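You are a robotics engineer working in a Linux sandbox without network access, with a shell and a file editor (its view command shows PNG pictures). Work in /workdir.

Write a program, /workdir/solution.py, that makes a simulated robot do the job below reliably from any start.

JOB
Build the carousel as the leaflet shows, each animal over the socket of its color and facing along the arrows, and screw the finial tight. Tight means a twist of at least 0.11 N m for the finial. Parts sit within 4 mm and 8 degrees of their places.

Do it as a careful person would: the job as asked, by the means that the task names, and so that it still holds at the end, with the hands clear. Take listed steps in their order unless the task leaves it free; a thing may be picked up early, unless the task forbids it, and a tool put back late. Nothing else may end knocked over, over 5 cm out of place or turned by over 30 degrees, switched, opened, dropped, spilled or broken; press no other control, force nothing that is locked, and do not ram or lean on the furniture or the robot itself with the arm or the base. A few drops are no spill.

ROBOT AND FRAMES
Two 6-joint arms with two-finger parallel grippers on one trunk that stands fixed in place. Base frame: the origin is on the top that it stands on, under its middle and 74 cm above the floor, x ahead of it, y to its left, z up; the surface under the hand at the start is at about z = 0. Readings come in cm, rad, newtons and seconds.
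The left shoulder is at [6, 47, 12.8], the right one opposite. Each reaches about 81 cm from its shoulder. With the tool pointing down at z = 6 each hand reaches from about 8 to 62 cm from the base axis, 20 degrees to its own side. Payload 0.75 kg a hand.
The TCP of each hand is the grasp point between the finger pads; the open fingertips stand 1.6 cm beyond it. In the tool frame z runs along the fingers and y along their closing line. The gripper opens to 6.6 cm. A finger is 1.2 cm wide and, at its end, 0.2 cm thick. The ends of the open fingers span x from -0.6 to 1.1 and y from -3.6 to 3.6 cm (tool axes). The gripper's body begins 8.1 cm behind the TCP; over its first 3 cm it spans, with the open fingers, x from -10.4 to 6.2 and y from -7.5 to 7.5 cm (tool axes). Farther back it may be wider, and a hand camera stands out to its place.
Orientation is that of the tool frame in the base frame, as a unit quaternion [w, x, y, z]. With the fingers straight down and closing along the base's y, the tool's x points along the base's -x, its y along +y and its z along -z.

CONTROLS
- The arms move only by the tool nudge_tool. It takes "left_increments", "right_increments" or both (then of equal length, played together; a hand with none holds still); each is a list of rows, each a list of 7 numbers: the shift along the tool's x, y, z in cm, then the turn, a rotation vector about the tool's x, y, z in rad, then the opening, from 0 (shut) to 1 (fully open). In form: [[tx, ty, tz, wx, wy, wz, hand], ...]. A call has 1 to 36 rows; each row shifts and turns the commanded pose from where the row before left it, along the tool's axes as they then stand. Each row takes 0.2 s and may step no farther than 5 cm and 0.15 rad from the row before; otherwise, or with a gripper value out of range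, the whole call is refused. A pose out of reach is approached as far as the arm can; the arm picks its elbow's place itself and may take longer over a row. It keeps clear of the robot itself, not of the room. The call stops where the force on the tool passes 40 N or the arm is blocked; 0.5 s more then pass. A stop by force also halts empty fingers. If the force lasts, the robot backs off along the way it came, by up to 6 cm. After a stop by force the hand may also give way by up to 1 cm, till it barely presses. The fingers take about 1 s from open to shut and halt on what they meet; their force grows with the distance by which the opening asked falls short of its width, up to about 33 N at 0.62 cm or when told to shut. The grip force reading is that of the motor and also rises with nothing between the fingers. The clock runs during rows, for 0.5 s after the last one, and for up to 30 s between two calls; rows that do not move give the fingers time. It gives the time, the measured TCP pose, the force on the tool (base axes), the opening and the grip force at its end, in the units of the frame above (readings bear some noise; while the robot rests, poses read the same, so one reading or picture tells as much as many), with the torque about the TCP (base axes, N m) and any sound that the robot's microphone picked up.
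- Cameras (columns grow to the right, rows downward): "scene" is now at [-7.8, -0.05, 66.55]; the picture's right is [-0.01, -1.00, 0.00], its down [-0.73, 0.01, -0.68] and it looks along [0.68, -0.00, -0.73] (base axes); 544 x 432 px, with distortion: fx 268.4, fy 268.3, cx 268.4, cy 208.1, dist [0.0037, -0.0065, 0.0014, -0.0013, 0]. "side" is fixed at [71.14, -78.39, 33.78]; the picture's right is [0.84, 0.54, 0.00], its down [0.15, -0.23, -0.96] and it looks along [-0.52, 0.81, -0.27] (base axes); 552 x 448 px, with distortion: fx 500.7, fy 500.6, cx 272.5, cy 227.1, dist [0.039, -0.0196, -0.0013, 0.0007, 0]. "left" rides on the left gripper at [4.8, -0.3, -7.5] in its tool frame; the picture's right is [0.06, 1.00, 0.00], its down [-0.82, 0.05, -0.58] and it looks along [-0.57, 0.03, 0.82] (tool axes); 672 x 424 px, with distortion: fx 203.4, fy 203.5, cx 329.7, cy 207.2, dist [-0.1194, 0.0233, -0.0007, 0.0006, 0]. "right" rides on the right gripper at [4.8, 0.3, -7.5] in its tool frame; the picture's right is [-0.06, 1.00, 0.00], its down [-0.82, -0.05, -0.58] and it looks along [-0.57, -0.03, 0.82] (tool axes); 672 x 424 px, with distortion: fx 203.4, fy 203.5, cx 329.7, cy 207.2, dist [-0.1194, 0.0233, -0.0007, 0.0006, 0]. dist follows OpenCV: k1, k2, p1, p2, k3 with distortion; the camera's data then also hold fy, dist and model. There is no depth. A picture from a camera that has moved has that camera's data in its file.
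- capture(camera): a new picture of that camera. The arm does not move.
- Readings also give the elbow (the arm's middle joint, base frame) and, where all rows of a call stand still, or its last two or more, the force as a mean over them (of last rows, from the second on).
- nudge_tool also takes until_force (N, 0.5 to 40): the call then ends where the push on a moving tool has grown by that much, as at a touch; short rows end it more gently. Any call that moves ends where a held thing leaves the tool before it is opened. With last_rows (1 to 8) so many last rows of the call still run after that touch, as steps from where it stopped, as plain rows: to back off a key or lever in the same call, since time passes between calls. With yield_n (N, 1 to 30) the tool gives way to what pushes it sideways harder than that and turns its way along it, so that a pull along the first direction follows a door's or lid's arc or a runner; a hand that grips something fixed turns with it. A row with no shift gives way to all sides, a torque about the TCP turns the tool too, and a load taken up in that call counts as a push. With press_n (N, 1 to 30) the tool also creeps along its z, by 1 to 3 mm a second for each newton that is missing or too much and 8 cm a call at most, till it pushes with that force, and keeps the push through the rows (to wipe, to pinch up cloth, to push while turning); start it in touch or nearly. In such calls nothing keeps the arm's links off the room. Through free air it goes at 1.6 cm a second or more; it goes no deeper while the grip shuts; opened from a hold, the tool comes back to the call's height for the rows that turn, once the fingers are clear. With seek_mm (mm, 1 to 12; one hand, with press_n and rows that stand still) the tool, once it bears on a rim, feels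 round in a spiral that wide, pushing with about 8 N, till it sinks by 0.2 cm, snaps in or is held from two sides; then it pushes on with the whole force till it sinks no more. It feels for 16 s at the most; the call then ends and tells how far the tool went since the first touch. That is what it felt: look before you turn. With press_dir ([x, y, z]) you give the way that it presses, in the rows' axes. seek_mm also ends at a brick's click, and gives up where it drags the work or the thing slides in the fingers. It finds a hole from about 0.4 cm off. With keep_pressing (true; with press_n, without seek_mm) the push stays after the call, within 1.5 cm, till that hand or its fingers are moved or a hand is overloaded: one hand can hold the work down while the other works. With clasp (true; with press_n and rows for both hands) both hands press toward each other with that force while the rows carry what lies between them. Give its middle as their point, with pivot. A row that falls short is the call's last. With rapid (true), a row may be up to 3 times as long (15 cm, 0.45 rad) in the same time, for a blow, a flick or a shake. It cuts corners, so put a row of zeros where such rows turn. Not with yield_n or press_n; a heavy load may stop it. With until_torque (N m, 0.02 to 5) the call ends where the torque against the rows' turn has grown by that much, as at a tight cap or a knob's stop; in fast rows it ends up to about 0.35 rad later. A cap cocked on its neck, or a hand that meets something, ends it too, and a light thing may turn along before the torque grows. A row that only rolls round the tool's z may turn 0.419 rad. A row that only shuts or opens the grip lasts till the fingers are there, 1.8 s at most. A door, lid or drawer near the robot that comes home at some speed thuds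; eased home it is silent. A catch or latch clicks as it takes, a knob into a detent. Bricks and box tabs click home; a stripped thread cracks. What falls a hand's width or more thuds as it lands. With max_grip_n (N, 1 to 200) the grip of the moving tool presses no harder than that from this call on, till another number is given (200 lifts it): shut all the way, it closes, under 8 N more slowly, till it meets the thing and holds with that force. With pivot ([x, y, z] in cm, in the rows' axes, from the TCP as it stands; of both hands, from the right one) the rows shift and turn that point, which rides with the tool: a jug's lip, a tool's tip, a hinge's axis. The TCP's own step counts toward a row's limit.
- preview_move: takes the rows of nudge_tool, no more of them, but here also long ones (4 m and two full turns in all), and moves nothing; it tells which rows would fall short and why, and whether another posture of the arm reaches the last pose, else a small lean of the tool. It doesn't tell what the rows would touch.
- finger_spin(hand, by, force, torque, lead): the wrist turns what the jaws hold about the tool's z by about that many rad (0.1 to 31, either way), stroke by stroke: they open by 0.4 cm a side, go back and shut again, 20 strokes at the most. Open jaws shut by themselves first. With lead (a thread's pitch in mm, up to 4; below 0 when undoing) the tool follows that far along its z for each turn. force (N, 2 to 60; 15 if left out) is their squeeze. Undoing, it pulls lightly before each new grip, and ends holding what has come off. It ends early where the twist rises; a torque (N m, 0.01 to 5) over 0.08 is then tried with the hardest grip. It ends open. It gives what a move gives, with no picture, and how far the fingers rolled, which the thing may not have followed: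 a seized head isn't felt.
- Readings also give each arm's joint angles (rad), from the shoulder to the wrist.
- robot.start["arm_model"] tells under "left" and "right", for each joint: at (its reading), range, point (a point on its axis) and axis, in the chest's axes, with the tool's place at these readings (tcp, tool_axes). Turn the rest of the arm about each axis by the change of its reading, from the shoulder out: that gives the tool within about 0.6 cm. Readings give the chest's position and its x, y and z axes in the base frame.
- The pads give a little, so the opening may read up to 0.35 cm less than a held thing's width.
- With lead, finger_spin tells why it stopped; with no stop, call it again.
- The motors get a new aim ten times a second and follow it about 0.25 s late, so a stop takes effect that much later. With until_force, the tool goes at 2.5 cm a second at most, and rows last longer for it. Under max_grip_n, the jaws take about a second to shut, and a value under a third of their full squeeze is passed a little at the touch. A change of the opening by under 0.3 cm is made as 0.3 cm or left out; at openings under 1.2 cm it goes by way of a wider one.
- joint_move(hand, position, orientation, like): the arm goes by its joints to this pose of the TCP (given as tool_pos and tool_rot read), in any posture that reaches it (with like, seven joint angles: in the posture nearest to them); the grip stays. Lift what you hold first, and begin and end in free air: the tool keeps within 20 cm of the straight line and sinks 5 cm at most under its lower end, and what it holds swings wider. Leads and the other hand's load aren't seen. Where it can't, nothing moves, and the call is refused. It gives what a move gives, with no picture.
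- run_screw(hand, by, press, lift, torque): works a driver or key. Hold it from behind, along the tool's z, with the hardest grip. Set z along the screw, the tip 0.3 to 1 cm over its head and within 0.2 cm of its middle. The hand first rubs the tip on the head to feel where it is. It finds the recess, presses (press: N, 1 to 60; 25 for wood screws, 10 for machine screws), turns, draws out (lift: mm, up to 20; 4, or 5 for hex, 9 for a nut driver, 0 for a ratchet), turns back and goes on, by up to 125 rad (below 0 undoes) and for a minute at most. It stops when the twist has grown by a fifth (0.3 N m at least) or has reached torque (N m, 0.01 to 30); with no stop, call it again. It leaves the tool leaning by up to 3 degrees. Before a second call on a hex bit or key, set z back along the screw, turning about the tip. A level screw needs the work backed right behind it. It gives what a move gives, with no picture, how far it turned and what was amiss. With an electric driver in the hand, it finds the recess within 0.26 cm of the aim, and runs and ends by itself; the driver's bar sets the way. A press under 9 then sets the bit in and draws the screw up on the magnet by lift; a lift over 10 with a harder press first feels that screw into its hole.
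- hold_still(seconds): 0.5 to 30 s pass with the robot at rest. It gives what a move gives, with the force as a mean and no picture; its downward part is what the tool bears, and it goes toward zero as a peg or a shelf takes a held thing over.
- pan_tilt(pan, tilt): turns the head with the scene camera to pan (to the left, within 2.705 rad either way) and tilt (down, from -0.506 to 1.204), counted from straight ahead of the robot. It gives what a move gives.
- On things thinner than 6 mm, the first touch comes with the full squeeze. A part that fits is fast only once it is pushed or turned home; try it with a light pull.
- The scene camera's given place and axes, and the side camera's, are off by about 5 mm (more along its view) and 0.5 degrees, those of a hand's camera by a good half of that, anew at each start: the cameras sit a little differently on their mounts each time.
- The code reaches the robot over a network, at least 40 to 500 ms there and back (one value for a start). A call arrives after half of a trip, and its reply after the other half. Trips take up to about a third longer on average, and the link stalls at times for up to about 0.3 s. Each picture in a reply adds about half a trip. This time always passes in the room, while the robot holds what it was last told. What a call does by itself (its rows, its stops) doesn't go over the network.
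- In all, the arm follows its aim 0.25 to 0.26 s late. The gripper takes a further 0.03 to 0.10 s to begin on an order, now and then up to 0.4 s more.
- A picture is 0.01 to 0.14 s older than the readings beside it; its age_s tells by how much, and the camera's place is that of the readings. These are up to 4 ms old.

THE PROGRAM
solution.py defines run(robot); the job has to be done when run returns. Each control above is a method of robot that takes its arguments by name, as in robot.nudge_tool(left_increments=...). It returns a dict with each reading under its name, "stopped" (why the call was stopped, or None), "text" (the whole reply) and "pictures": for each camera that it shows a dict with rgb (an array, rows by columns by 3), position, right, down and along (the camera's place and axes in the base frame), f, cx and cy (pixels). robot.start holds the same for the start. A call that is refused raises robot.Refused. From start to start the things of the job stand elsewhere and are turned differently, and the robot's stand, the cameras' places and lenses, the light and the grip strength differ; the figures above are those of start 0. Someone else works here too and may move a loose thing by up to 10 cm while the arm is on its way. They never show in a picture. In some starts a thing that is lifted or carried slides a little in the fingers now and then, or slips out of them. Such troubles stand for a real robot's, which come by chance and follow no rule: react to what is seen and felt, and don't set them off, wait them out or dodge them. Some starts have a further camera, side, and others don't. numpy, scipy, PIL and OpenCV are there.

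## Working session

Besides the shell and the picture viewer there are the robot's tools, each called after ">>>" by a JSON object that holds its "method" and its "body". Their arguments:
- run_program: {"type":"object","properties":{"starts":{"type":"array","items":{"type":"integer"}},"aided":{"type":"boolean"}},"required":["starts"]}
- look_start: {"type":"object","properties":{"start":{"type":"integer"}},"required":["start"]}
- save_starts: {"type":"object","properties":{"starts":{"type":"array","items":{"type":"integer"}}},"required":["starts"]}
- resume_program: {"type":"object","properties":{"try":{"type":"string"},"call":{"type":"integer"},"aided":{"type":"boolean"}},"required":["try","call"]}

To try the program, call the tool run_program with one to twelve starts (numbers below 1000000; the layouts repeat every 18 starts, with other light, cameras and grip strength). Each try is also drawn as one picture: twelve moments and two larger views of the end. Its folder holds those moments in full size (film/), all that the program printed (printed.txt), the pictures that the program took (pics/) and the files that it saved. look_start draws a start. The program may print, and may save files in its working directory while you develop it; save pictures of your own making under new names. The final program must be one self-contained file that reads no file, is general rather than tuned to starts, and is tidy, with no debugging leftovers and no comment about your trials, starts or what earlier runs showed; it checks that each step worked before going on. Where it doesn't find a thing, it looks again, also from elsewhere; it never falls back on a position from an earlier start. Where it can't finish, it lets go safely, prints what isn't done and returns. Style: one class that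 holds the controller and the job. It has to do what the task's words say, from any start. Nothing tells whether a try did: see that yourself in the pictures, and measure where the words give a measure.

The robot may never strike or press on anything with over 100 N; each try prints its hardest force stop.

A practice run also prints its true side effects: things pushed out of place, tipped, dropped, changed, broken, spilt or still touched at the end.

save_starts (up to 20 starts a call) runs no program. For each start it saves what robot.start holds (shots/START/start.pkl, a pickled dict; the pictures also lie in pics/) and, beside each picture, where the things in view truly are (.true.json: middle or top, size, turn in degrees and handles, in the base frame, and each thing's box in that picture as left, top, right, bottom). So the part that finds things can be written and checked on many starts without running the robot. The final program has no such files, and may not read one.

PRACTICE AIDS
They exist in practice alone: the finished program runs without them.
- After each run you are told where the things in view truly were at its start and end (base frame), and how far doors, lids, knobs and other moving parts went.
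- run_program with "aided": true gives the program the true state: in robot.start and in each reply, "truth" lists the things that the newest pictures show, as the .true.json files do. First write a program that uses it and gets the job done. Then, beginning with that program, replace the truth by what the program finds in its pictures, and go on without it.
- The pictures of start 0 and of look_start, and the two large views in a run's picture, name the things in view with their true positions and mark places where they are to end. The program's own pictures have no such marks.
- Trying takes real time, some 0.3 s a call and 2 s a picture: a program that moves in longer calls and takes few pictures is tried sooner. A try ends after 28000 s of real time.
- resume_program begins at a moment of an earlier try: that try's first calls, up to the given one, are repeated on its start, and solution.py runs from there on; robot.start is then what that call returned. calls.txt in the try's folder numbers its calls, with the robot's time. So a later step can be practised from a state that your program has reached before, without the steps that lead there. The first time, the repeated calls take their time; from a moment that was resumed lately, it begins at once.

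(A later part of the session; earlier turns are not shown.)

```bash
cd /workdir && cat src/d_motion.py
```

```text
# ---------------------------------------------------------------- the builder

PLAY = np.array([0.0035, 0.013, 0.008, 0.006, 0.006, 0.006])
PARKED = np.array([0.0, -0.75, 2.15, 0.0, 1.3, 0.0])
REGRASP = 5.0  # what it costs to set a part down on the way
# target on the board (y toward the arm's side), azimuth from the arm's own (toward its side), tilt, roll
CALIBRATION_VIEWS = (((4, 33), 0, 5, 0), ((4, 28), 0, 25, 80), ((0, 0), 0, 15, 0), ((0, 0), 0, 35, 90),
                     ((0, 0), 25, 40, 180), ((0, 0), -25, 40, 180), ((0, 0), 0, 30, -90), ((-6, 14), 0, 0, -40))
STEPS = ((WASHER, None), (PLATFORM, None), (TEAL_DRUM, None), (YELLOW_DRUM, None),
         *((POLE, socket) for socket in SOCKET_PAINTS),
         (SHORT_BEAD, "yellow"), (SHORT_BEAD, "pink"), (LONG_BEAD, "green"), (LONG_BEAD, "blue"),
         (RABBIT, "pink"), (DUCK, "yellow"), (SNAIL, "green"), (WHALE, "blue"), (CANOPY, None), (RING, None), (FINIAL, None))


class Setback(Exception):
    """A step went wrong in a way that a fresh look and another try may mend."""


class CarouselBuilder:
    """Holds the arms' controller, what is known of the scene, and the job."""

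    def __init__(self, robot):
        self.robot = robot
        self.arms = [SimpleNamespace(name=name, side=side, shoulder=shift([6, 47 * side, 12.8]), base=None,
                                     offsets=np.zeros(6), mount=CAMERA_MOUNT[name], gain=np.ones(3), opening=WIDEST,
                                     sag=np.array([0, 0, 0.01, 0, 0, 0]), load=None, parked=False)
                     for name, side in (("left", 1), ("right", -1))]
        self.read(robot.start)
        for arm in self.arms:
            arm.base, arm.command = arm.shoulder, arm.reading
        self.fixtures, self.things = [], []
        self.head_gain, self.to_world = np.ones(3), np.eye(4)

    # ---- moving the arms

    def read(self, reply):
        for arm in self.arms:
            w, x, y, z = reply[arm.name + "_tool_rot"]
            pose = shift(reply[arm.name + "_tool_pos"])
            pose[:3, :3] = Rotation.from_quat([x, y, z, w]).as_matrix()
            arm.reading = backward(inverse(arm.shoulder) @ pose)
            arm.joints = arm.reading + arm.offsets
            arm.width = reply[arm.name + "_width"]
        return reply

    @staticmethod
    def tool(arm, joints=None):
        return arm.base @ forward(arm.joints if joints is None else joints)

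    @staticmethod
    def solve(arm, poses):
        """Joint angles for tool poses, and how far each stays within the arm's limits (below 0: outside)."""
        local = inverse(arm.base) @ poses
        joints = backward(local)
        joints[..., 5] = wrap(joints[..., 5] - arm.offsets[5]) + arm.offsets[5]
        read = joints - arm.offsets
        room = np.minimum(read - LOWEST, HIGHEST - read).min(-1)
        room = np.minimum(room, (read[..., 2] - UPPER_BEND - 0.2) / 2)
        return joints, np.minimum(room, (WRIST_REACH - length(spot_of(local, -HAND * UP))) / 10)

    def drive(self, arm, commands, speed, rests=0, **options):
        """Sends joint commands as rows of tool steps, at most `speed` cm each."""
        corners = np.vstack([arm.command, commands])
        marks = np.linspace(0, len(corners) - 1, 40 * len(corners))
        dense = np.stack([np.interp(marks, np.arange(len(corners)), column) for column in corners.T], 1)
        poses = forward(dense)
        turns = np.arccos(np.clip((np.einsum("nij,nij->n", poses[1:, :3, :3], poses[:-1, :3, :3]) - 1) / 2, -1, 1))
        effort = np.max([length(np.diff(poses[:, :3, 3], axis=0)) / speed, turns / min(0.14, 0.07 * speed),
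                         np.abs(np.diff(dense, axis=0)).max(1) / 0.16], 0)
        effort = np.r_[0, np.cumsum(effort + 1e-9)]
        marks = np.linspace(0, effort[-1], int(effort[-1]) + 2)
        waypoints = np.stack([np.interp(marks, effort, column) for column in dense.T], 1)
        self.play(arm, np.vstack([waypoints[1:], np.tile(corners[-1], (rests, 1))]), **options)

    def play(self, arm, commands, **options):
        """Sends joint commands, one a row."""
        arm.parked = False
        for first in range(0, len(commands), 36):
            poses = forward(np.vstack([arm.command, commands[first:first + 36]]))
            rows = [[*map(float, untwist(step)), float(arm.opening / WIDEST)] for step in inverse(poses[:-1]) @ poses[1:]]
            reply = self.read(self.robot.nudge_tool(**{arm.name + "_increments": rows}, **options))
            arm.command = commands[first + len(rows) - 1]
            if reply["stopped"] or "out of reach" in reply["text"] or np.abs(wrap(arm.reading - arm.command)).max() > 0.2:
                arm.command = arm.reading
                raise Setback(f"the {arm.name} arm stopped: {reply['stopped'] or 'short of its goal'}")

    def glide(self, arm, path, speed=1.0, rests=0, free=True):
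        """Follows joint angles, leading each joint by its play; in free air, also learns how the joints sag."""
        reached, command, ways, commands = arm.joints, arm.command, np.zeros(6), []
        for goal in np.atleast_2d(path):
            moving = np.abs(goal - reached) > 0.0012
            ways = np.where(moving, np.sign(goal - reached), ways)
            command = np.where(moving, goal - arm.offsets - arm.sag + ways * PLAY, command)
            reached = np.where(moving, goal, reached)
            commands.append(np.clip(command, LOWEST, HIGHEST))
        self.drive(arm, commands, speed, rests)
        if free:
            sag = np.clip(arm.reading - arm.command + ways * PLAY, -0.04, 0.04)
            arm.sag = np.where(ways != 0, sag, arm.sag)

    def line(self, arm, goal, start=None, joints=None):
        """Joint angles along the tool's straight way to a pose."""
        start = self.tool(arm) if start is None else start
        step = untwist(inverse(start) @ goal)
        count = int(length(step[:3]) / 1.5 + length(step[3:]) / 0.1) + 1
        path = self.solve(arm, np.array([start @ twist(step * k / count) for k in range(1, count + 1)]))[0]
        path[:, 5] = np.unwrap(np.r_[(arm.joints if joints is None else joints)[5], path[:, 5]])[1:]
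        return path

    def slide(self, arm, goal, speed=1.0, tolerance=None):
        """Moves straight to a pose; with a tolerance, corrects until the tool is read there."""
        self.glide(arm, self.line(arm, goal), speed)
        for _ in range(4 if tolerance else 0):
            if length(self.tool(arm)[:3, 3] - goal[:3, 3]) < tolerance:
                break
            self.glide(arm, self.line(arm, goal)[-1])

    def grip(self, arm, opening, **options):
        arm.opening = float(np.clip(opening, 0, WIDEST))
        self.play(arm, np.tile(arm.command, (2, 1)), **options)

    # ---- keeping clear

    def solids(self, without=None, floors=True):
        result = self.fixtures + FLOORS * floors
        for thing in self.things:
            if thing is without:
                continue
            if thing.sure or thing.shape.rounded:
                result += [solid(piece, thing.shape.rounded, thing.pose) for piece in thing.shape.pieces]
            else:
                result.append(solid(lathe([(3, 0), (3, 4)]), True, thing.pose))
        return result

    def clearance(self, arm, joints, balls, solids):
        return self.gaps(arm, joints, balls, solids).min(-1)

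    def gaps(self, arm, joints, balls, solids, horizon=9.0):
        """How far the forearm, and balls that ride with the tool, stay from the solids."""
        poses = self.tool(arm, joints)
        elbow = spot_of(arm.base @ turn(Z, joints[..., 0]) @ turn(Y, joints[..., 1]), UPPER_ARM)
        wrist = spot_of(poses, -HAND * UP)
        forearm = wrist[..., None, :] + np.linspace(0.1, 0.7, 6)[:, None] * (elbow - wrist)[..., None, :]
        points = np.concatenate([carry(poses, balls[:, :3]), forearm], -2)
        return distance(solids, points, horizon) - np.r_[balls[:, 3], np.full(6, 4.0)]

    def bulk(self, arm):
        """Balls that cover the gripper and what it holds."""
        if arm.load is None:
            return hand_balls(max(arm.opening, arm.width))
        shape = arm.load.shape
        points = np.concatenate([shape.middle + (shape.corners[::2] - shape.middle) * scale for scale in (1, 0.66, 0.33)])
        return np.vstack([hand_balls(arm.width), np.c_[carry(arm.hold, points), np.full(len(points), 0.1)]])

    def raised(self, arm, joints, rise, radius):
        """Joint angles that lift the tool and draw the wrist in, turning the tool as little as can be."""
        now, height = unbend(joints)
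        height = min(height + rise, 50)
        inward = now - min(now, radius, np.sqrt((WRIST_REACH - 1) ** 2 - height ** 2))
        step = spot_of(turn(Z, joints[0]), (-inward, 0, height - unbend(joints)[1]))
        result = joints + wrap(backward(shift(step) @ forward(joints)) - joints)
        return np.clip(result, LOWEST + arm.offsets + 0.03, HIGHEST + arm.offsets - 0.03)

    def travel(self, arm, goal, margin=2.0, tolerance=None):
        """Goes to joint angles by the lowest way that keeps a margin from everything."""
        for other in self.arms:
            if other is not arm and not other.parked:
                self.park(other)
        self.cross(arm, goal, margin)
        if tolerance and length(self.tool(arm)[:3, 3] - self.tool(arm, goal)[:3, 3]) > tolerance:
            self.slide(arm, self.tool(arm, goal), tolerance=tolerance)

    def cross(self, arm, goal, margin):
        balls, solids, ends = self.bulk(arm), self.solids(arm.load), (arm.joints, goal)
        gaps = self.clearance(arm, np.array(ends), balls, solids)
        tips = self.tool(arm, np.array(ends))[:, :3, 3]
        best = (-np.inf, None)
        for level, radius in ((0, 60), (10, 60), (16, 60), (24, 60), (29, 60), (24, 36), (34, 40), (40, 26)):
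            way = [[self.raised(arm, end, max(0, level - tip[2]) * share, 60 + (radius - 60) * (share > 1 - 1e-6))
                    for share in (0.25, 0.5, 0.75, 1)] for end, tip in zip(ends, tips)]
            corners = [ends[0], *way[0], *way[1][::-1], goal] if level else ends
            path = np.concatenate([np.linspace(a, b, int(np.abs(b - a) @ [40, 40, 35, 12, 14, 8]) + 2)[1:]
                                   for a, b in zip(corners, corners[1:])])
            away = length(self.tool(arm, path)[:, None, :3, 3] - tips)
            needed = np.minimum(margin, (gaps - 0.25 + 0.12 * away).min(1))
            spare = (self.clearance(arm, path, balls, solids) - needed).min()
            best = max(best, (spare, path), key=lambda option: option[0])
            if spare >= 0:
                break
        self.glide(arm, best[1], speed=3.0 if arm.load else 4.0)

    def park(self, arm):
        self.cross(arm, PARKED, 3.0)
        arm.parked = True

    # ---- calibration

    def look(self, arm):
        picture = self.robot.capture(camera=arm.name)["pictures"][arm.name]
        reading = backward(inverse(arm.shoulder) @ picture_pose(picture) @ inverse(CAMERA_MOUNT[arm.name]))
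        arm.view = self.hand_view(arm, picture, reading, arm.width)
        return arm.view

    def hand_view(self, arm, picture, reading, width):
        tool = self.tool(arm, reading + arm.offsets)
        view = make_view(picture, tool @ arm.mount, arm.gain)
        view.tool, view.reading = tool, reading
        view.fingers = silhouette(view, finger_pieces(width), tool)
        view.free = ~widen(view.fingers, 7)
        return view

    def viewpoint(self, arm, target, attitude, span, angle=14 * DEG):
        """Tool poses that show a target just beyond the fingertips, `span` from the camera."""
        ahead = arm.mount[:3, 3] + span * np.array([-np.sin(angle), 0, np.cos(angle)])
        return shift(target) @ attitude @ shift(-ahead)

    def bearing(self, arm, spot):
        return heading(np.asarray(spot)[..., :2] - arm.base[:2, 3])

    def find_board(self):
        """Finds the work board with the head camera and makes it the world's frame."""
        for pan, tilt in ((0, 1.0), (0, 0.8), (0.4, 0.9), (-0.4, 0.9)):
            self.robot.pan_tilt(pan=pan, tilt=tilt)
            picture = self.robot.capture(camera="scene")["pictures"]["scene"]
            view = make_view(picture, picture_pose(picture), np.ones(3))
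            for blob in find_blobs(view, "purple", 600)[:3]:
                guess = shift(np.r_[ground(view, [centroid(blob)], 2.2)[0, :2], 0])
                self.head_gain = self.balance([view], guess)
                view = make_view(picture, view.pose, self.head_gain)
                step, share = align([(view, BOARD), (view, BASE)],
                                    lambda x: [inverse(view.pose @ twist(x[3:])) @ guess @ twist([*x[:2], 0, 0, 0, x[2]])] * 2,
                                    [3, 3, 0.2] + [0.4] * 3 + [0.006] * 3, (16, 10, 6, 4, 3, 2))
                if share > 0.5:
                    return guess @ twist([*step[:2], 0, 0, 0, step[2]])
        raise Setback("the work board is not in view")

    @staticmethod
    def balance(views, board):
        """Color gains that give the board its own color."""
        samples = np.concatenate([view.picture["rgb"][silhouette(view, BOARD.pieces, board) & view.free][::7] for view in views])
        samples = samples[(np.ptp(samples, axis=1) < 0.4 * samples.max(1)) & (samples.max(1) < 185)]
        return BOARD_COLOR * 255 / np.median(samples, 0)

    def calibrate(self, arm):
        """Finds the joints' offsets and the camera's true mount from pictures of the board."""
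        views = []
        for (x, y), azimuth, tilt, roll in CALIBRATION_VIEWS:
            target = (x, y * arm.side, BASE_TOP)
            attitude = aim(self.bearing(arm, target) + azimuth * DEG * arm.side, (tilt + np.arange(0, 25, 4)) * DEG, roll * DEG)
            joints, room = self.solve(arm, self.viewpoint(arm, target, attitude, np.array(36 if y == 0 else 28)))
            usable = (room > 0.05) & (self.clearance(arm, joints, self.bulk(arm), self.solids()) > 4)
            if usable.any():
                self.travel(arm, joints[usable.argmax()], margin=5)
                views.append(self.look(arm))
        arm.gain = self.balance(views, np.eye(4))
        views = [self.hand_view(arm, view.picture, view.reading, arm.width) for view in views]
        readings, base = np.array([view.reading for view in views]), arm.base
        spread = np.r_[[0.04] * 6, 0.8, 0.8, 0.25, [0.002] * 3, [0.3] * 3, [0.006] * 3]

        def cameras(x):
            return base @ twist(x[6:12]) @ forward(readings + x[:6]) @ CAMERA_MOUNT[arm.name] @ twist(x[12:])

        values = np.zeros(len(spread))
        for _ in range(3):
            marks = {}
            for k, (view, camera) in enumerate(zip(views, cameras(values))):
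                view.pose = camera
                expected, blobs = silhouette(view, BASE.pieces, np.eye(4)) & view.free, find_blobs(view, "purple", 2500)
                if blobs and 0.6 < blobs[0].sum() / max(1, expected.sum()) < 1.6:
                    marks[k] = project(view, [BASE.middle])[0] + centroid(blobs[0]) - centroid(expected)
            if len(marks) < 3:
                raise Setback(f"the {arm.name} camera does not show the base")
            values = least_squares(lambda x: np.r_[x / spread, np.concatenate(
                [pixels(views[k], spot_of(inverse(cameras(x)[k]), BASE.middle)) - mark for k, mark in marks.items()]) / 3],
                values, loss="soft_l1").x
        values, share = align([(view, shape) for view in views for shape in (BOARD, BASE)],
                              lambda x: np.repeat(inverse(cameras(x)), 2, 0), spread, (14, 9, 6, 4, 3, 2, 2), values)
        if share < 0.45:
            raise Setback(f"the {arm.name} camera's pictures do not fit the board")
        arm.offsets, arm.base = values[:6], base @ twist(values[6:12])
        arm.mount, arm.joints = CAMERA_MOUNT[arm.name] @ twist(values[12:]), arm.reading + values[:6]
        return share

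    def prepare(self):
        """Clears the view, finds the board and calibrates both arms."""
        for arm in self.arms:
            self.slide(arm, shift([-3, 0, 32 - self.tool(arm)[2, 3]]) @ self.tool(arm), speed=4)
            self.glide(arm, [np.r_[0, arm.joints[1:]], PARKED], speed=4)
            arm.parked = True
        self.to_world = to_world = inverse(self.find_board())
        self.fixtures = FIXTURES + [solid(lathe([(6, 0), (6, 3)]), True, to_world),
                                    solid(block((-8, -3, 0), (3, 3, 70)), False, to_world)]
        for arm in self.arms:
            arm.base = to_world @ arm.shoulder
            self.fixtures.append(solid(lathe([(12, -12.8), (12, -10.5)]), True, arm.base))
            self.fixtures.append(solid(lathe([(9.5, -12.8), (9.5, 3)]), True, arm.base))
        for spot in RACK_SPOTS:
            self.note(POLE, shift(spot), True)
        for arm in self.arms:
            self.calibrate(arm)
```

```bash
cd /workdir && cat src/e_find.py src/f_plan.py
```

```text
    # ---- finding the parts

    def note(self, shape, pose, sure):
        thing = SimpleNamespace(shape=shape, pose=pose, sure=sure, seated=False, socket=None, area=0.0)
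        self.things.append(thing)
        return thing

    def forget(self, thing):
        self.things = [other for other in self.things if other is not thing]

    def head_view(self):
        """A head picture, aligned with the board, with the arms and the leaflet masked."""
        picture = self.robot.capture(camera="scene")["pictures"]["scene"]
        view = make_view(picture, self.to_world @ picture_pose(picture), self.head_gain)
        hidden = np.uint8(silhouette(view, [LEAFLET], np.eye(4)))
        for arm in self.arms:
            balls, tool = self.bulk(arm), self.tool(arm)
            elbow = spot_of(arm.base @ turn(Z, arm.joints[0]) @ turn(Y, arm.joints[1]), UPPER_ARM)
            links = np.r_[np.linspace(arm.base[:3, 3], elbow, 10), np.linspace(elbow, spot_of(tool, -HAND * UP), 10)]
            points = carry(inverse(view.pose), np.r_[carry(tool, balls[:, :3]), links])
            for point, radius in zip(points, np.r_[balls[:, 3], np.full(20, 4.0)] + 0.7):
                if point[2] > 10:
                    cv2.circle(hidden, np.int32(pixels(view, point)).tolist(), int(view.focal[0] * radius / point[2]), 1, -1)
        view.free = hidden == 0
        start = view.pose
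        step, _ = align([(view, BOARD), (view, BASE)], lambda x: [inverse(start @ twist(x))] * 2,
                        [0.5] * 3 + [0.01] * 3, (8, 5, 3, 2))
        view.pose = start @ twist(step)
        return view

    def survey(self):
        """Forgets things that the head camera shows to be gone, and notes the patches that nothing explains."""
        view = self.head_view()
        for thing in self.things:
            if not thing.seated and thing.shape is not POLE:
                visible, painted = coverage(view, thing.shape, thing.pose)
                if visible > 0.6 and (not thing.sure or painted < 0.35):
                    self.forget(thing)
        view.free &= silhouette(view, [carry(self.to_world, block((3, -54, 0), (63, 54, 0)))], np.eye(4))
        self.note_patches(view)

    def note_patches(self, view):
        """Notes a guess for each colored patch that no known thing explains."""
        scale = view.focal[0] / view.pose[2, 3]
        for shapes in ([PLATFORM], [CANOPY], *([s for s in SMALL_PARTS if s.patch == paint] for paint in PAINTS)):
            shapes = [shape for shape in shapes if self.wanted(shape)]
            if not shapes:
                continue
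            paint, large = shapes[0].patch, shapes[0].radius > 5
            known = silhouette(view, BASE.pieces * (paint == "purple") + [
                carry(thing.pose, piece) for thing in self.things for coat, pieces in thing.shape.coats.items()
                for piece in pieces if paint in (coat, thing.shape.patch) or thing.shape.radius > 5 and not thing.sure], np.eye(4))
            for blob in find_blobs(view, paint, (25 if large else 0.5) * scale ** 2, ~widen(known, int(0.7 * scale)), large * 1.5 * scale):
                rim = ground(view, np.argwhere(blob)[:, ::-1], 2.0)
                area = blob.sum() * (length(rim.mean(0) - view.pose[:3, 3]) / view.focal[0]) ** 2
                narrow, wide = sorted(cv2.minAreaRect(np.float32(rim[:, :2]))[1])
                if narrow > 11 and wide < 26 if large else 1 < area < 45:
                    shape = min(shapes, key=lambda s: abs(np.log(area / s.area)))
                    spot = (rim.min(0) + rim.max(0)) / 2
                    self.note(shape, shift([*spot[:2], self.floor(spot)]), False).area = area

    def wanted(self, shape):
        """Whether a part of this shape is not yet accounted for."""
        return sum(thing.shape is shape and thing.sure for thing in self.things) < shape.count

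    @staticmethod
    def floor(spot):
        return BOARD_TOP * bool(np.all(np.abs(spot[:2] - BOARD.middle[:2]) < np.ptp(BOARD.corners[:, :2], axis=0) / 2))

    def mask(self, view, thing):
        """Masks what stands in front of a thing, and other things of its color."""
        eye, spot = view.pose[:3, 3], spot_of(thing.pose, thing.shape.middle)
        pieces = BASE.pieces * (thing.shape.patch == "purple")
        for other in self.things:
            if other is not thing and other.sure:
                pieces += [carry(other.pose, piece) for paint, coat in other.shape.coats.items() for piece in coat
                           if thing.shape.patch in (paint, other.shape.patch)
                           or length(spot_of(other.pose, piece.mean(0)) - eye) < length(spot - eye) - 1.5]
        view.free &= ~widen(silhouette(view, pieces, np.eye(4)), 4)
        return view

    def vantage(self, arm, thing, taken):
        """Joint angles for a clear, slanting look at a thing from a side not yet taken, and their cost."""
        spot, solids = spot_of(thing.pose, thing.shape.middle), self.solids(thing)
        azimuths, tilts, rolls, spans = np.array(list(product(range(-90, 91, 15), (0, 15, 30, 45), (0, 90, 180, -90), (0, 5)))).T
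        poses = self.viewpoint(arm, spot, aim(self.bearing(arm, spot) + azimuths * DEG, tilts * DEG, rolls * DEG),
                               (14 + 1.2 * max(thing.shape.radius, thing.shape.height / 2) + spans)[:, None])
        joints, room = self.solve(arm, poses)
        ways = unit((poses @ arm.mount)[:, :3, 3] - spot)
        costs = np.abs(joints - arm.joints) @ [1, 1, 1, 0.3, 0.3, 0.25] + 3 * np.abs(np.arccos(ways[:, 2]) - 33 * DEG) + spans / 8
        for way in taken:
            costs += 8 * np.maximum(0, 45 * DEG - np.arccos(np.clip(ways @ way, -1, 1)))
        costs[room < 0.05] = np.inf
        order = np.argsort(costs)[:min(120, np.isfinite(costs).sum())]
        if not len(order):
            return np.inf, None, None
        lines = spot + ways[order, None] * np.arange(2.0, 14)[:, None]
        costs = costs[order] + 2.5 * np.maximum(0, 1.2 - distance(solids, lines).min(1))
        costs[self.clearance(arm, joints[order], self.bulk(arm), self.solids()) < 1.8] = np.inf
        return costs.min(), joints[order[costs.argmin()]], ways[order[costs.argmin()]]

    def examine(self, thing):
        """Looks at a thing closely to tell what it is and how it lies; forgets it if it is not there."""
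        spot = spot_of(thing.pose, thing.shape.middle)
        arm = min(self.arms, key=lambda a: length(spot[:2] - a.base[:2, 3]) + 6 * a.parked)
        shapes = [thing.shape]
        if not thing.sure and thing.shape.radius < 5:
            shapes += [s for s in SMALL_PARTS if s.patch == thing.shape.patch and s is not thing.shape and self.wanted(s)]
        views, taken, score = [], [], 0.0
        arm.opening = WIDEST
        for _ in range(4):
            cost, joints, way = self.vantage(arm, thing, taken)
            if np.isinf(cost):
                break
            self.travel(arm, joints)
            views.append(self.mask(self.look(arm), thing))
            taken.append(way)
            if len(views) > 1:
                shape, (pose, score) = max(((s, locate(views, s, spot)) for s in shapes), key=lambda option: option[1][1])
                if score > 0.75 or pose is None and len(views) > 2:
                    break
        if score < 0.55:
            self.forget(thing)
            return False
        thing.shape, thing.pose, thing.sure = shape, settle(views, shape, pose), True
        return True

    # ---- planning a part's way to its place

    def station(self, shape, socket):
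        """Where a part belongs: its seats with their costs, and the point at which it first meets its rod or socket."""
        below = [thing for thing in self.things if thing.seated and thing.socket == socket]
        if socket is None:
            seat, mouth = shift((BASE_TOP + sum(thing.shape.height for thing in below)) * UP), MAST_TOP * UP
        else:
            foot = self.seated(PLATFORM).pose @ turn(Z, SOCKET_PAINTS.index(socket) * np.pi / 2) @ shift([SOCKET_CIRCLE, 0, 0])
            rise = SOCKET_FLOOR if shape is POLE else SOCKET_TOP + sum(t.shape.height for t in below if t.shape is not POLE)
            seat = foot @ shift(rise * UP) @ turn(Z, np.pi / 2)
            mouth = spot_of(foot, (SOCKET_TOP if shape is POLE else SOCKET_FLOOR + POLE.height) * UP)
        yaws = np.arange(24 if shape.rounded else 1) * 15 * DEG
        costs = 2 * np.sin(2 * yaws) ** 2 * (shape is PLATFORM)
        return SimpleNamespace(shape=shape, socket=socket, seats=seat @ turn(Z, yaws), costs=costs, mouth=mouth,
                               depth=mouth[2] - seat[2, 3])

    def seated(self, shape, socket=None):
        return next(thing for thing in self.things if thing.seated and thing.shape is shape and thing.socket == socket)

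    def stretch(self, arm, tools, rise):
        """Joint angles for tool poses, and what it costs to work there and `rise` higher so near the arm's limits."""
        joints, room = self.solve(arm, tools)
        above, higher = self.solve(arm, shift(rise * UP) @ tools)
        room = np.minimum(room, higher)
        usable = (room > 0.03) & (np.abs(above - joints).max(-1) < 0.3 + 0.07 * rise)
        return joints, np.where(usable, 2 * np.exp(-np.maximum(room, 0) / 0.1), np.inf)

    def crowding(self, arm, joints, widths, solids):
        """What it costs to have the hand at joint angles, opened round a width, so near the floor and the solids."""
        costs = np.zeros(len(joints))
        for width in np.unique(widths):
            balls = hand_balls(min(width + SLACK, WIDEST))
            needed = np.r_[0.1 + 0.04 * (1.6 - balls[:, 2]), np.ones(6)]
            for bodies, weight, scale in ((FLOORS, 1.0, 0.15), (solids, 3.0, 0.4)):
                chosen = np.flatnonzero((widths == width) & np.isfinite(costs))
                spare = (self.gaps(arm, joints[chosen], balls, bodies, 6.0) - needed).min(1)
                costs[chosen] += np.where(spare < 0, np.inf, weight * np.exp(-np.abs(spare) / scale))
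        return costs

    def rest_costs(self, arm, shape, poses, solids, allowed=True):
        """The cost of each hold on a part at each resting pose, and the best twin of that pose."""
        holds, turned = holds_of(shape.name), poses[:, None] @ twins(shape)
        upward = np.einsum("ptj,hkj->pthk", turned[..., 2, :3], holds.poses[:, 1:3, :3])
        costs = np.full(upward.shape[:3], np.inf)
        chosen = np.nonzero((np.abs(upward[..., 0]) < 0.5) & (upward[..., 1] < -0.5) & allowed)
        joints, strain = self.stretch(arm, turned[chosen[:2]] @ inverse(holds.poses)[chosen[2]], 5.0)
        usable = np.isfinite(strain)
        strain[usable] += self.crowding(arm, joints[usable], holds.widths[chosen[2]][usable], solids)
        costs[chosen] = strain + holds.costs[chosen[2]] + 4 * upward[chosen][:, 0] ** 2
        return costs.min(1), costs.argmin(1)

    def lowering_costs(self, arm, station, entries, widths, solids):
        """The cost of threading a part from tool poses at the mouth, and how deep the hand can follow it."""
        least, lowest = min(station.depth, 1.2 + (station.shape is not WASHER) * 0.6), station.depth
        costs = self.stretch(arm, shift(-least * UP) @ entries, least + 3.0)[1]
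        best, depths = np.full(len(entries), np.inf), np.zeros(len(entries))
        previous = self.solve(arm, entries)[0]
        for depth in (-1.5, *np.linspace(least, lowest, int((lowest - least) / 1.6) + 1)):
            chosen = np.flatnonzero(np.isfinite(costs))
            joints, room = self.solve(arm, shift(-depth * UP) @ entries[chosen])
            near = self.crowding(arm, joints, widths[chosen], solids)
            near[(room < 0.03) | (np.abs(joints - previous[chosen]).max(1) > 0.6)] = np.inf
            previous[chosen] = joints
            costs[chosen] += 0.25 * near
            total = costs[chosen] + near + (lowest - depth) * (0.25 if station.shape.rounded else 2.0)
            better = (total < best[chosen]) & (depth > 0)
            best[chosen[better]], depths[chosen[better]] = total[better], depth
        return best, depths

    def finish_costs(self, arm, station, solids):
        """The cost of each hold for putting a part in its place."""
        holds = holds_of(station.shape.name)
        chosen, costs = np.flatnonzero(np.isfinite(holds.threading)), np.full(len(holds.costs), np.inf)
        entries = shift(station.depth * UP) @ station.seats[:, None] @ inverse(holds.poses[chosen])
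        lowering = self.lowering_costs(arm, station, entries.reshape(-1, 4, 4),
                                       np.tile(holds.widths[chosen], len(entries)), solids)[0]
        costs[chosen] = (lowering.reshape(len(entries), -1) + station.costs[:, None]).min(0) + holds.threading[chosen]
        return costs

    def rests(self, thing, solids):
        """Poses in which a part may be set down on the way, each with a cost."""
        shape, reach = thing.shape, max(thing.shape.radius, thing.shape.height / 2)
        grid = np.array([(x, y, 0.0) for x in np.arange(-25, 14, 1.5) for y in np.arange(-38, 39, 1.5)])
        grid[:, 2] = [self.floor(spot) for spot in grid]
        edge = np.abs(np.max(np.abs(grid[:, :2] - BOARD.middle[:2]) - np.ptp(BOARD.corners[:, :2], axis=0) / 2, 1))
        room = np.minimum(distance(solids, grid + 0.8 * UP, 9.0 + reach), edge + 3.0) - reach
        grid, room = grid[(room > 2.5) & (edge > reach + 0.3)], room[(room > 2.5) & (edge > reach + 0.3)]
        if not len(grid):
            return np.zeros((0, 4, 4)), np.zeros(0)
        anchors = (thing.pose[:2, 3], (-18, 0), (-15, 10), (-15, -10), (0, 22), (0, -22), (8, 14), (8, -14))
        spots = grid[sorted({np.argmax(room - 0.35 * length(grid[:, :2] - anchor)) for anchor in anchors})]
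        yaws = turn(Z, np.arange(12) * 30 * DEG)
        stands = [(np.eye(4), 0.0)] if len(twins(shape)) > 1 else [(yaw, 0.0) for yaw in yaws]
        if shape is FINIAL:
            stands += [(yaw @ turn(Y, lean * DEG), lean / 5) for yaw in yaws for lean in (10, 20)]
        if not shape.rounded:
            stands += [(yaw @ turn(X, lean * DEG), 0.0) for yaw in yaws for lean in (90, -90) if lean_of(thing.pose) > 0.5]
        if shape is POLE:
            stands = [(yaw @ turn(Y, np.pi / 2), 3.0) for yaw in yaws[:6]]
        poses, costs = [], []
        for spot, (attitude, cost) in product(spots, stands):
            middle = spot_of(attitude, shape.middle)
            poses.append(shift(spot - [*middle[:2], carry(attitude, shape.corners)[:, 2].min()]) @ attitude)
            costs.append(cost)
        return np.array(poses), np.array(costs)

    def plan(self, thing, station):
        """The next move of a part: the arm, the hold, the part's pose as it is taken, and a rest (None: its place)."""
        shape, solids = thing.shape, self.solids(thing, floors=False)
        picks, turned = map(np.array, zip(*(self.rest_costs(arm, shape, thing.pose[None], solids) for arm in self.arms)))
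        picks, finish = picks[:, 0], np.array([self.finish_costs(arm, station, solids) for arm in self.arms])
        onward, rests, table = np.full(picks.shape, np.inf), [], None
        if (picks + finish).min() > REGRASP:
            rests, extra = self.rests(thing, solids)
        if len(rests):
            allowed = (holds_of(shape.name).costs < 0.2) | np.isfinite(picks).any(0) | np.isfinite(finish).any(0)
            table = np.array([self.rest_costs(arm, shape, rests, solids, allowed)[0] for arm in self.arms])
            value = REGRASP + extra + (table + finish[:, None]).min((0, 2))
            value = np.minimum(value, REGRASP + extra + (table + (table + value[:, None]).min(1, keepdims=True)).min((0, 2)))
            table = table + value[:, None]
            onward = table.min(1)
        totals = picks + np.minimum(finish, onward)
        side, hold = np.unravel_index(totals.argmin(), totals.shape)
        if np.isinf(totals[side, hold]):
            raise Setback(f"no way to take the {shape.name} to its place")
        return SimpleNamespace(arm=self.arms[side], hold=holds_of(shape.name).poses[hold], width=holds_of(shape.name).widths[hold],
                               pose=thing.pose @ twins(shape)[turned[side, 0, hold]], cost=totals[side, hold],
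                               rest=None if finish[side, hold] <= onward[side, hold] else rests[table[side, :, hold].argmin()])
```

```bash
cd /workdir && cat src/g_work.py dev/e3.py dev/harness.py dev/guard.py build.py ed.py t24.py t25.py
```

```text
    # ---- handling the parts

    def find(self, shape):
        """A loose part of a shape, with its place and that of its neighbors known."""
        for _ in range(3):
            self.survey()
            guesses = [t for t in self.things if not t.sure and t.shape.patch == shape.patch and (t.shape.radius > 5) == (shape.radius > 5)]
            for guess in [None, *sorted(guesses, key=lambda t: t.shape is not shape)]:
                if guess is not None:
                    self.examine(guess)
                for thing in self.things:
                    if thing.shape is shape and thing.sure and not thing.seated:
                        for other in self.things:
                            if not other.sure and length(other.pose[:2, 3] - thing.pose[:2, 3]) < 6 + other.shape.radius + shape.radius:
                                self.examine(other)
                        return thing
            for arm in self.arms:
                self.park(arm)
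        raise Setback(f"the {shape.name} is not in view")

    def pick(self, thing, move):
        """Checks from just above that a part is still where it was, and takes it."""
        arm, shape = move.arm, thing.shape
        arm.opening = min(WIDEST, move.width + 2 * SLACK)
        self.travel(arm, self.solve(arm, shift(5 * UP) @ move.pose @ inverse(move.hold))[0])
        pose, share = fit_pose([self.mask(self.look(arm), thing)], shape, move.pose, [0.3, 0.3, 0.05, 0.004, 0.004, 0.02], (8, 5, 3, 2, 2))
        if share < 0.35:
            thing.sure = False
            raise Setback(f"the {shape.name} is no longer where it was")
        tool = pose @ inverse(move.hold)
        arm.opening = min(WIDEST, move.width + SLACK)
        self.slide(arm, shift(2 * UP) @ tool, speed=2, tolerance=0.2)
        self.slide(arm, tool, tolerance=0.13)
        self.grip(arm, 0)
        miss = untwist(inverse(self.tool(arm)) @ tool)
        arm.load, arm.hold, arm.held = thing, twist(miss * [1, 0, 1, 0, 1, 0]) @ move.hold, move.width
        self.slide(arm, shift(5 * UP) @ self.tool(arm), speed=1.5)
        self.feel(arm)

    def feel(self, arm):
        """Measures how the part sits in the hand; returns the view, with the part masked."""
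        thing, view = arm.load, self.look(arm)
        if abs(arm.width - arm.held) > 0.65 or arm.width < 0.25:
            raise Setback(f"the {thing.shape.name} is not in the hand")
        pose, share = fit_pose([view], thing.shape, view.tool @ arm.hold, [0.15, 0.05, 0.1, 0.01, 0.04, 0.01], (8, 5, 3, 2, 2),
                               view.tool @ shift([0.35, 0, 1]))
        arm.hold, arm.share = inverse(view.tool) @ pose, share
        view.free &= ~widen(silhouette(view, thing.shape.pieces, pose), 3)
        return view

    def release(self, arm):
        """Lets go where the hand is, and rises."""
        thing, tool = arm.load, self.tool(arm)
        thing.pose = tool @ arm.hold
        self.grip(arm, arm.held + SLACK)
        arm.load = None
        self.slide(arm, shift(4 * UP) @ tool, speed=1.5)

    def put(self, arm, rest):
        """Sets the held part down."""
        thing, solids = arm.load, self.solids(arm.load, floors=False)
        tools = rest @ twins(thing.shape) @ inverse(arm.hold)
        joints, costs = self.stretch(arm, tools, 5.0)
        costs += np.minimum(self.crowding(arm, joints, np.full(len(tools), arm.held), solids), 50) + 4 * tools[:, 2, 1] ** 2
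        best = costs.argmin()
        self.travel(arm, self.solve(arm, shift(5 * UP) @ tools[best])[0])
        self.feel(arm)
        tool = rest @ twins(thing.shape)[best] @ inverse(arm.hold)
        self.slide(arm, shift(UP) @ tool, tolerance=0.3)
        self.glide(arm, self.line(arm, shift(-0.15 * UP) @ tool), speed=0.5, free=False)
        self.release(arm)
        self.examine(thing)

    def lookout(self, arm, entry, mouth):
        """Joint angles near a tool pose from which the mouth shows past the held part and the fingers."""
        view, solids = arm.view, self.solids(arm.load)
        hand = view.pose @ inverse(arm.mount)
        free = ~widen(silhouette(view, finger_pieces(arm.width), hand) | silhouette(view, arm.load.shape.pieces, hand @ arm.hold), 6)
        spans, angles = np.array(list(product(np.arange(0, 16, 0.5), np.arange(-180, 180, 20) * DEG))).T
        steps = spot_of(turn(Z, heading(entry[:3, 0]) + angles), (1, 0, 0)) * spans[:, None]
        tools = shift(steps + 1.3 * UP) @ entry
        joints, room = self.solve(arm, tools)
        shown = read_mask(free, pixels(view, carry(inverse(tools @ arm.mount), lathe([(0.75, 0)], mouth, 8)))).all(1)
        usable = shown & (room > 0.02) & (np.abs(joints - self.solve(arm, entry)[0]).max(1) < 0.7)
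        for k in np.flatnonzero(usable):
            way = self.line(arm, shift(1.3 * UP) @ entry, tools[k], joints[k])
            ray = mouth + np.linspace(0.25, 0.9, 12)[:, None] * (spot_of(tools[k], arm.mount[:3, 3]) - mouth)
            if self.clearance(arm, np.vstack([joints[k], way]), self.bulk(arm), solids).min() > 0.5 and distance(solids, ray).min() > 0.5:
                return joints[k]
        return self.solve(arm, shift(1.3 * UP) @ entry)[0]

    def sight_mouth(self, view, station):
        """Where the top of the mast, of a pole or of a socket is, as seen in a view."""
        if station.socket is None:
            shape, pose = MAST, np.eye(4)
        elif station.shape is POLE:
            shape, pose = SOCKETS[station.socket], shift(station.mouth - SOCKET_TOP * UP)
        else:
            shape, pose = POLE, shift(station.mouth - POLE.height * UP)
        view.free &= silhouette(view, [lathe([(1.6, -0.6), (1.6, 0)], station.mouth)], np.eye(4))
        found, share = fit_pose([view], shape, pose, [0.3, 0.3, 1e-3, 1e-4, 1e-4, 1e-4], (7, 5, 3, 2, 2))
        return station.mouth + found[:3, 3] - pose[:3, 3], share

    def tip(self, arm, joints=None):
        """The lower end of the held part's bore."""
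        return spot_of(self.tool(arm, joints), arm.hold[:3, 3])

    def slopes(self, arm):
        """How the held part's lower end moves with each joint."""
        return (self.tip(arm, arm.joints + 1e-4 * np.eye(6)) - self.tip(arm)).T / 1e-4

    def center(self, arm, mouth, tolerance):
        """Uses the wrist, which moves finest, to bring the part where the shoulder alone will lower it onto the mouth."""
        for _ in range(8):
            slopes = self.slopes(arm)[:, [1, 3, 4]]
            change = np.linalg.lstsq(slopes, mouth - self.tip(arm), rcond=1e-3)[0]
            miss = length(slopes[:2, 1:] @ change[1:])
            if miss < tolerance:
                break
            goal = arm.joints + np.r_[0, 0, 0, change[1:], 0]
            away = np.r_[0, 0, 0, 0.012 * (np.abs(slopes[:2, 1:] * change[1:]).max(0) > tolerance / 2), 0]
            away[3:5] *= -np.sign(slopes[2, 1:] + 1e-9) * -1
            self.glide(arm, [np.where(away != 0, goal + away, arm.joints), np.where(away != 0, goal, arm.joints)], speed=0.3)
        return miss

    def peck(self, arm, mouth, depth):
        """Lowers the part by the shoulder alone; tells how far below the mouth it gets."""
        goal = arm.joints.copy()
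        goal[1] += (mouth[2] - depth - self.tip(arm)[2]) / self.slopes(arm)[2, 1]
        self.glide(arm, goal, speed=0.3, free=False)
        return mouth[2] - self.tip(arm)[2]

def insert(b, arm, st):
    th = arm.load; solids = b.solids(th, floors=False)
    ent = shift(st.depth * UP) @ st.seats @ inverse(arm.hold)
    cs, dp = b.lowering_costs(arm, st, ent, np.full(len(ent), arm.held), solids); k = (cs + st.costs).argmin()
    print(' option', k, 'cost %.1f depth %.1f of %.1f' % (cs[k], dp[k], st.depth))
    b.travel(arm, b.lookout(arm, ent[k], st.mouth), margin=1.5)
    h0 = arm.hold; view = b.feel(arm); print(' feel', untwist(arm.hold @ inverse(h0)) * [10, 10, 10, 57, 57, 57], 'share %.2f' % arm.share, 'off', b.tip(arm) - st.mouth)
    mouth, share = b.sight_mouth(view, st); print(' mouth', (mouth - st.mouth) * 10, 'share %.2f' % share)
    R = st.seats[k].copy(); R[:3, 3] = mouth
    b.slide(arm, shift(1.3 * UP) @ R @ inverse(arm.hold), tolerance=0.3)
    h0 = arm.hold; b.feel(arm); print(' feel', untwist(arm.hold @ inverse(h0)) * [10, 10, 10, 57, 57, 57], 'share %.2f' % arm.share)
    b.slide(arm, shift(0.6 * UP) @ R @ inverse(arm.hold), tolerance=0.2)
    offs = [(0, 0)] + [(0.09 * np.cos(a), 0.09 * np.sin(a)) for a in np.arange(6) * 60 * DEG] + [(0.17 * np.cos(a), 0.17 * np.sin(a)) for a in (np.arange(10) * 36 + 18) * DEG]
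    for o in offs:
        n = len(b.robot.log); miss = b.center(arm, mouth + np.r_[o, 0], 0.03); n = len(b.robot.log) - n; t0 = b.tip(arm); j0 = arm.joints
        d = b.peck(arm, mouth, 0.7)
        print(' peck', np.array(o) * 10, 'miss %.2f in %d' % (miss * 10, n), 'from', (t0 - mouth) * 10, 'to', (b.tip(arm) - mouth) * 10, 'dq', (arm.joints - j0) * 1000, 'F', b.robot.last[arm.name + '_force'])
        if d > 0.35: break
        g = arm.joints.copy(); g[1] += (mouth[2] + 0.6 - b.tip(arm)[2]) / b.slopes(arm)[2, 1]; b.glide(arm, g, speed=0.5)
    else: raise Setback('no entry')
    b.glide(arm, b.line(arm, shift(-dp[k] * UP) @ R @ inverse(arm.hold)), speed=0.8, free=False)
    print(' lowered', (b.tip(arm) - mouth + dp[k] * UP) * 10, 'F', b.robot.last[arm.name + '_force'])
    h0 = arm.hold; b.feel(arm); print(' feel', untwist(arm.hold @ inverse(h0)) * [10, 10, 10, 57, 57, 57], 'share %.2f' % arm.share, 'tip', (b.tip(arm) - mouth + dp[k] * UP) * 10)
    b.release(arm); th.pose = shift(np.r_[(mouth - st.mouth)[:2], 0] * (st.socket is not None)) @ st.seats[k]; th.seated = True; th.socket = st.socket
    v = b.look(arm); p, sh = fit_pose([v], th.shape, th.pose, [0.2, 0.2, 0.3, .01, .01, .1]); print(' seat', untwist(inverse(th.pose) @ p) * [10, 10, 10, 57, 57, 57], 'share %.2f' % sh)
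    if th.shape is PLATFORM: th.pose = st.seats[k] @ turn(Z, untwist(inverse(th.pose) @ p)[5])
def job(r):
    if SAVED: b = restore(r, SAVED)
    else: b = CarouselBuilder(r); b.prepare(); b.park(b.arms[1])
    for shape, socket in STEPS[sum(t.seated for t in b.things):LAST]:
        mark(b, shape.name + ' ' + str(socket))
        th = b.find(shape); st = b.station(shape, socket)
        for i in range(3):
            m = b.plan(th, st); print(' plan', m.arm.name, 'cost %.1f' % m.cost, 'at', th.pose[:3, 3], 'lean %.0f' % (lean_of(th.pose) / DEG), None if m.rest is None else m.rest[:3, 3])
            b.pick(th, m); print(' picked w %.2f' % m.arm.width, untwist(m.arm.hold @ inverse(m.hold)) * [10, 10, 10, 57, 57, 57], 'share %.2f' % m.arm.share)
            if m.rest is None: break
            b.put(m.arm, m.rest)
        insert(b, m.arm, st)
    mark(b, 'end')
    for a in b.arms: b.park(a)
LAST = 6
def run(robot): harness(robot, job, 1200)

# ---- dev harness
import pickle as _pk, traceback as _tb
np.set_printoptions(precision=2, suppress=True, linewidth=200)
class Tap:
    def __init__(s, r): s.r = r; s.log = []; s.start = r.start; s.Refused = r.Refused; s.last = r.start
    def __getattr__(s, a):
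        def f(**k):
            try: x = getattr(s.r, a)(**k)
            except s.Refused as e:
                s.log.append((a, k, str(e))); print('REFUSED', a, e); raise
            y = dict(x); y['pictures'] = {n: {u: v for u, v in c.items() if u != 'rgb'} for n, c in x.get('pictures', {}).items()}
            s.log.append((a, k, y))
            if 'clock' in x and 'left_width' in x: s.last = x
            return x
        return f
def harness(robot, job, seconds):
    guard(seconds); t = Tap(robot)
    try: job(t)
    except BaseException: _tb.print_exc(file=__import__('sys').stdout)
    finally:
        if not hasattr(type(robot), 'offline'): _pk.dump((dict(robot.start, pictures={}), t.log), open('log.pkl', 'wb'))
        print('calls', len(t.log), 'clock', t.last.get('clock'), 'cpu', round(_tm.process_time()))
def snapshot(b):
    """builder state as plain data"""
    idx = lambda t: next((i for i, u in enumerate(b.things) if u is t), None)
    arms = [{k: v for k, v in vars(a).items() if k not in ('view', 'load')} | {'load': idx(a.load)} for a in b.arms]
    things = [dict(vars(t), shape=t.shape.name) for t in b.things]
    rest = {k: v for k, v in vars(b).items() if k not in ('arms', 'things', 'robot') and not callable(v)}
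    return _pk.dumps((arms, things, rest))
def restore(r, blob):
    arms, things, rest = _pk.loads(blob); b = CarouselBuilder.__new__(CarouselBuilder); b.robot = r; vars(b).update(rest)
    b.things = [SimpleNamespace(**dict(t, shape=next(s for s in PARTS if s.name == t['shape']))) for t in things]
    b.arms = [SimpleNamespace(**dict(a, load=None if a['load'] is None else b.things[a['load']])) for a in arms]
    return b
MARKS = {}
def mark(b, label):
    n = BASE_CALL + len(b.robot.log); MARKS[n] = snapshot(b); print('--', label, 'call', n, 't', b.robot.last.get('clock'), flush=True)
    if not hasattr(type(b.robot.r), 'offline'): _pk.dump(MARKS, open('marks.pkl', 'wb'))
import threading as _th, time as _tm, ctypes as _ct, os as _os
def guard(seconds):
    main=_th.get_ident(); t0=_tm.time()
    def watch():
        e=_th.Event(); e.wait(seconds)
        print('WATCHDOG',_tm.time()-t0,flush=True)
        _ct.pythonapi.PyThreadState_SetAsyncExc(_ct.c_ulong(main),_ct.py_object(KeyboardInterrupt))
        e.wait(60); _os._exit(1)
    _th.Thread(target=watch,daemon=True).start()
import sys,glob,pickle
core=''.join(open(f).read() for f in sorted(glob.glob('src/[a-y]_*.py')))
if len(sys.argv)>1:
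    extra='BASE_CALL, SAVED = 0, None\n'
    if len(sys.argv)>2: extra='BASE_CALL, SAVED = %s, %r\n'%(sys.argv[3],pickle.load(open('runs/%s/marks.pkl'%sys.argv[2],'rb'))[int(sys.argv[3])])
    open('solution.py','w').write(core+'\n'+extra+open('dev/guard.py').read()+open('dev/harness.py').read()+open(sys.argv[1]).read())
else:
    open('solution.py','w').write(core+open('src/z_run.py').read())
def edit(f,*pairs):
    s=open(f).read()
    for a,b in pairs:
        assert s.count(a)==1,(s.count(a),a)
        s=s.replace(a,b)
    open(f,'w').write(s)
def between(f,a,b,new):
    s=open(f).read(); i=s.index(a); j=s.index(b,i) if b else len(s)
    open(f,'w').write(s[:i]+new+s[j:])
# replay a run with its own program, collecting views
import sys,importlib.util,io,contextlib,pickle,numpy as np
from replay import Replay
def collect(d):
    sp=importlib.util.spec_from_file_location('old',d+'/solution.py'); M=importlib.util.module_from_spec(sp); sp.loader.exec_module(M)
    out=[]; L=M.CarouselBuilder.look; H=M.CarouselBuilder.head_view
    def look(b,arm):
        v=L(b,arm); f=sys._getframe(1).f_code.co_name
        out.append(dict(call=M.BASE_CALL+len(b.robot.log),by=f,picture=v.picture,reading=v.reading,arm=arm.name,width=arm.width,state=M.snapshot(b))); return v
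    def head(b):
        v=H(b); out.append(dict(call=M.BASE_CALL+len(b.robot.log),by='head',picture=v.picture,pose=v.pose,free=v.free.copy(),state=M.snapshot(b))); return v
    M.CarouselBuilder.look=look; M.CarouselBuilder.head_view=head; M.guard=lambda s:None
    with contextlib.redirect_stdout(io.StringIO()): M.run(Replay(d))
    pickle.dump(out,open(d+'/views.pkl','wb')); return out
def load(d):
    import os,solution as S
    d='runs/'+d; out=pickle.load(open(d+'/views.pkl','rb')) if os.path.exists(d+'/views.pkl') else collect(d); V={}
    first=next((o for o in out if o['by'] not in('calibrate',)),out[-1])
    for o in out:
        b=S.restore(None,(first if o['by']=='calibrate' else o)['state'])
        if o['by']=='head': v=S.make_view(o['picture'],o['pose'],b.head_gain); v.free=o['free']
        else: arm=next(a for a in b.arms if a.name==o['arm']); v=b.hand_view(arm,o['picture'],o['reading'],o['width']); v.arm=arm
        v.b=b; v.by=o['by']; v.call=o['call']; V[o['call']]=v
    return V
if __name__=='__main__':
    V=load(sys.argv[1]); print([(c,v.by) for c,v in V.items()])
from t24 import *; from dbg import *; from solution import *
V=load(sys.argv[1]); ims=[]
for c in map(int,sys.argv[2:]):
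    v=V[c]; a=v.arm
    im=show(v,[(a.load.shape.pieces,v.tool@a.hold,(0,255,0))] if a.load else [],(336,190),100,2.25); cv2.putText(im,str(c),(5,20),0,.7,(0,255,255),2); ims.append(im)
mont(ims,4,'v/a.png')
```

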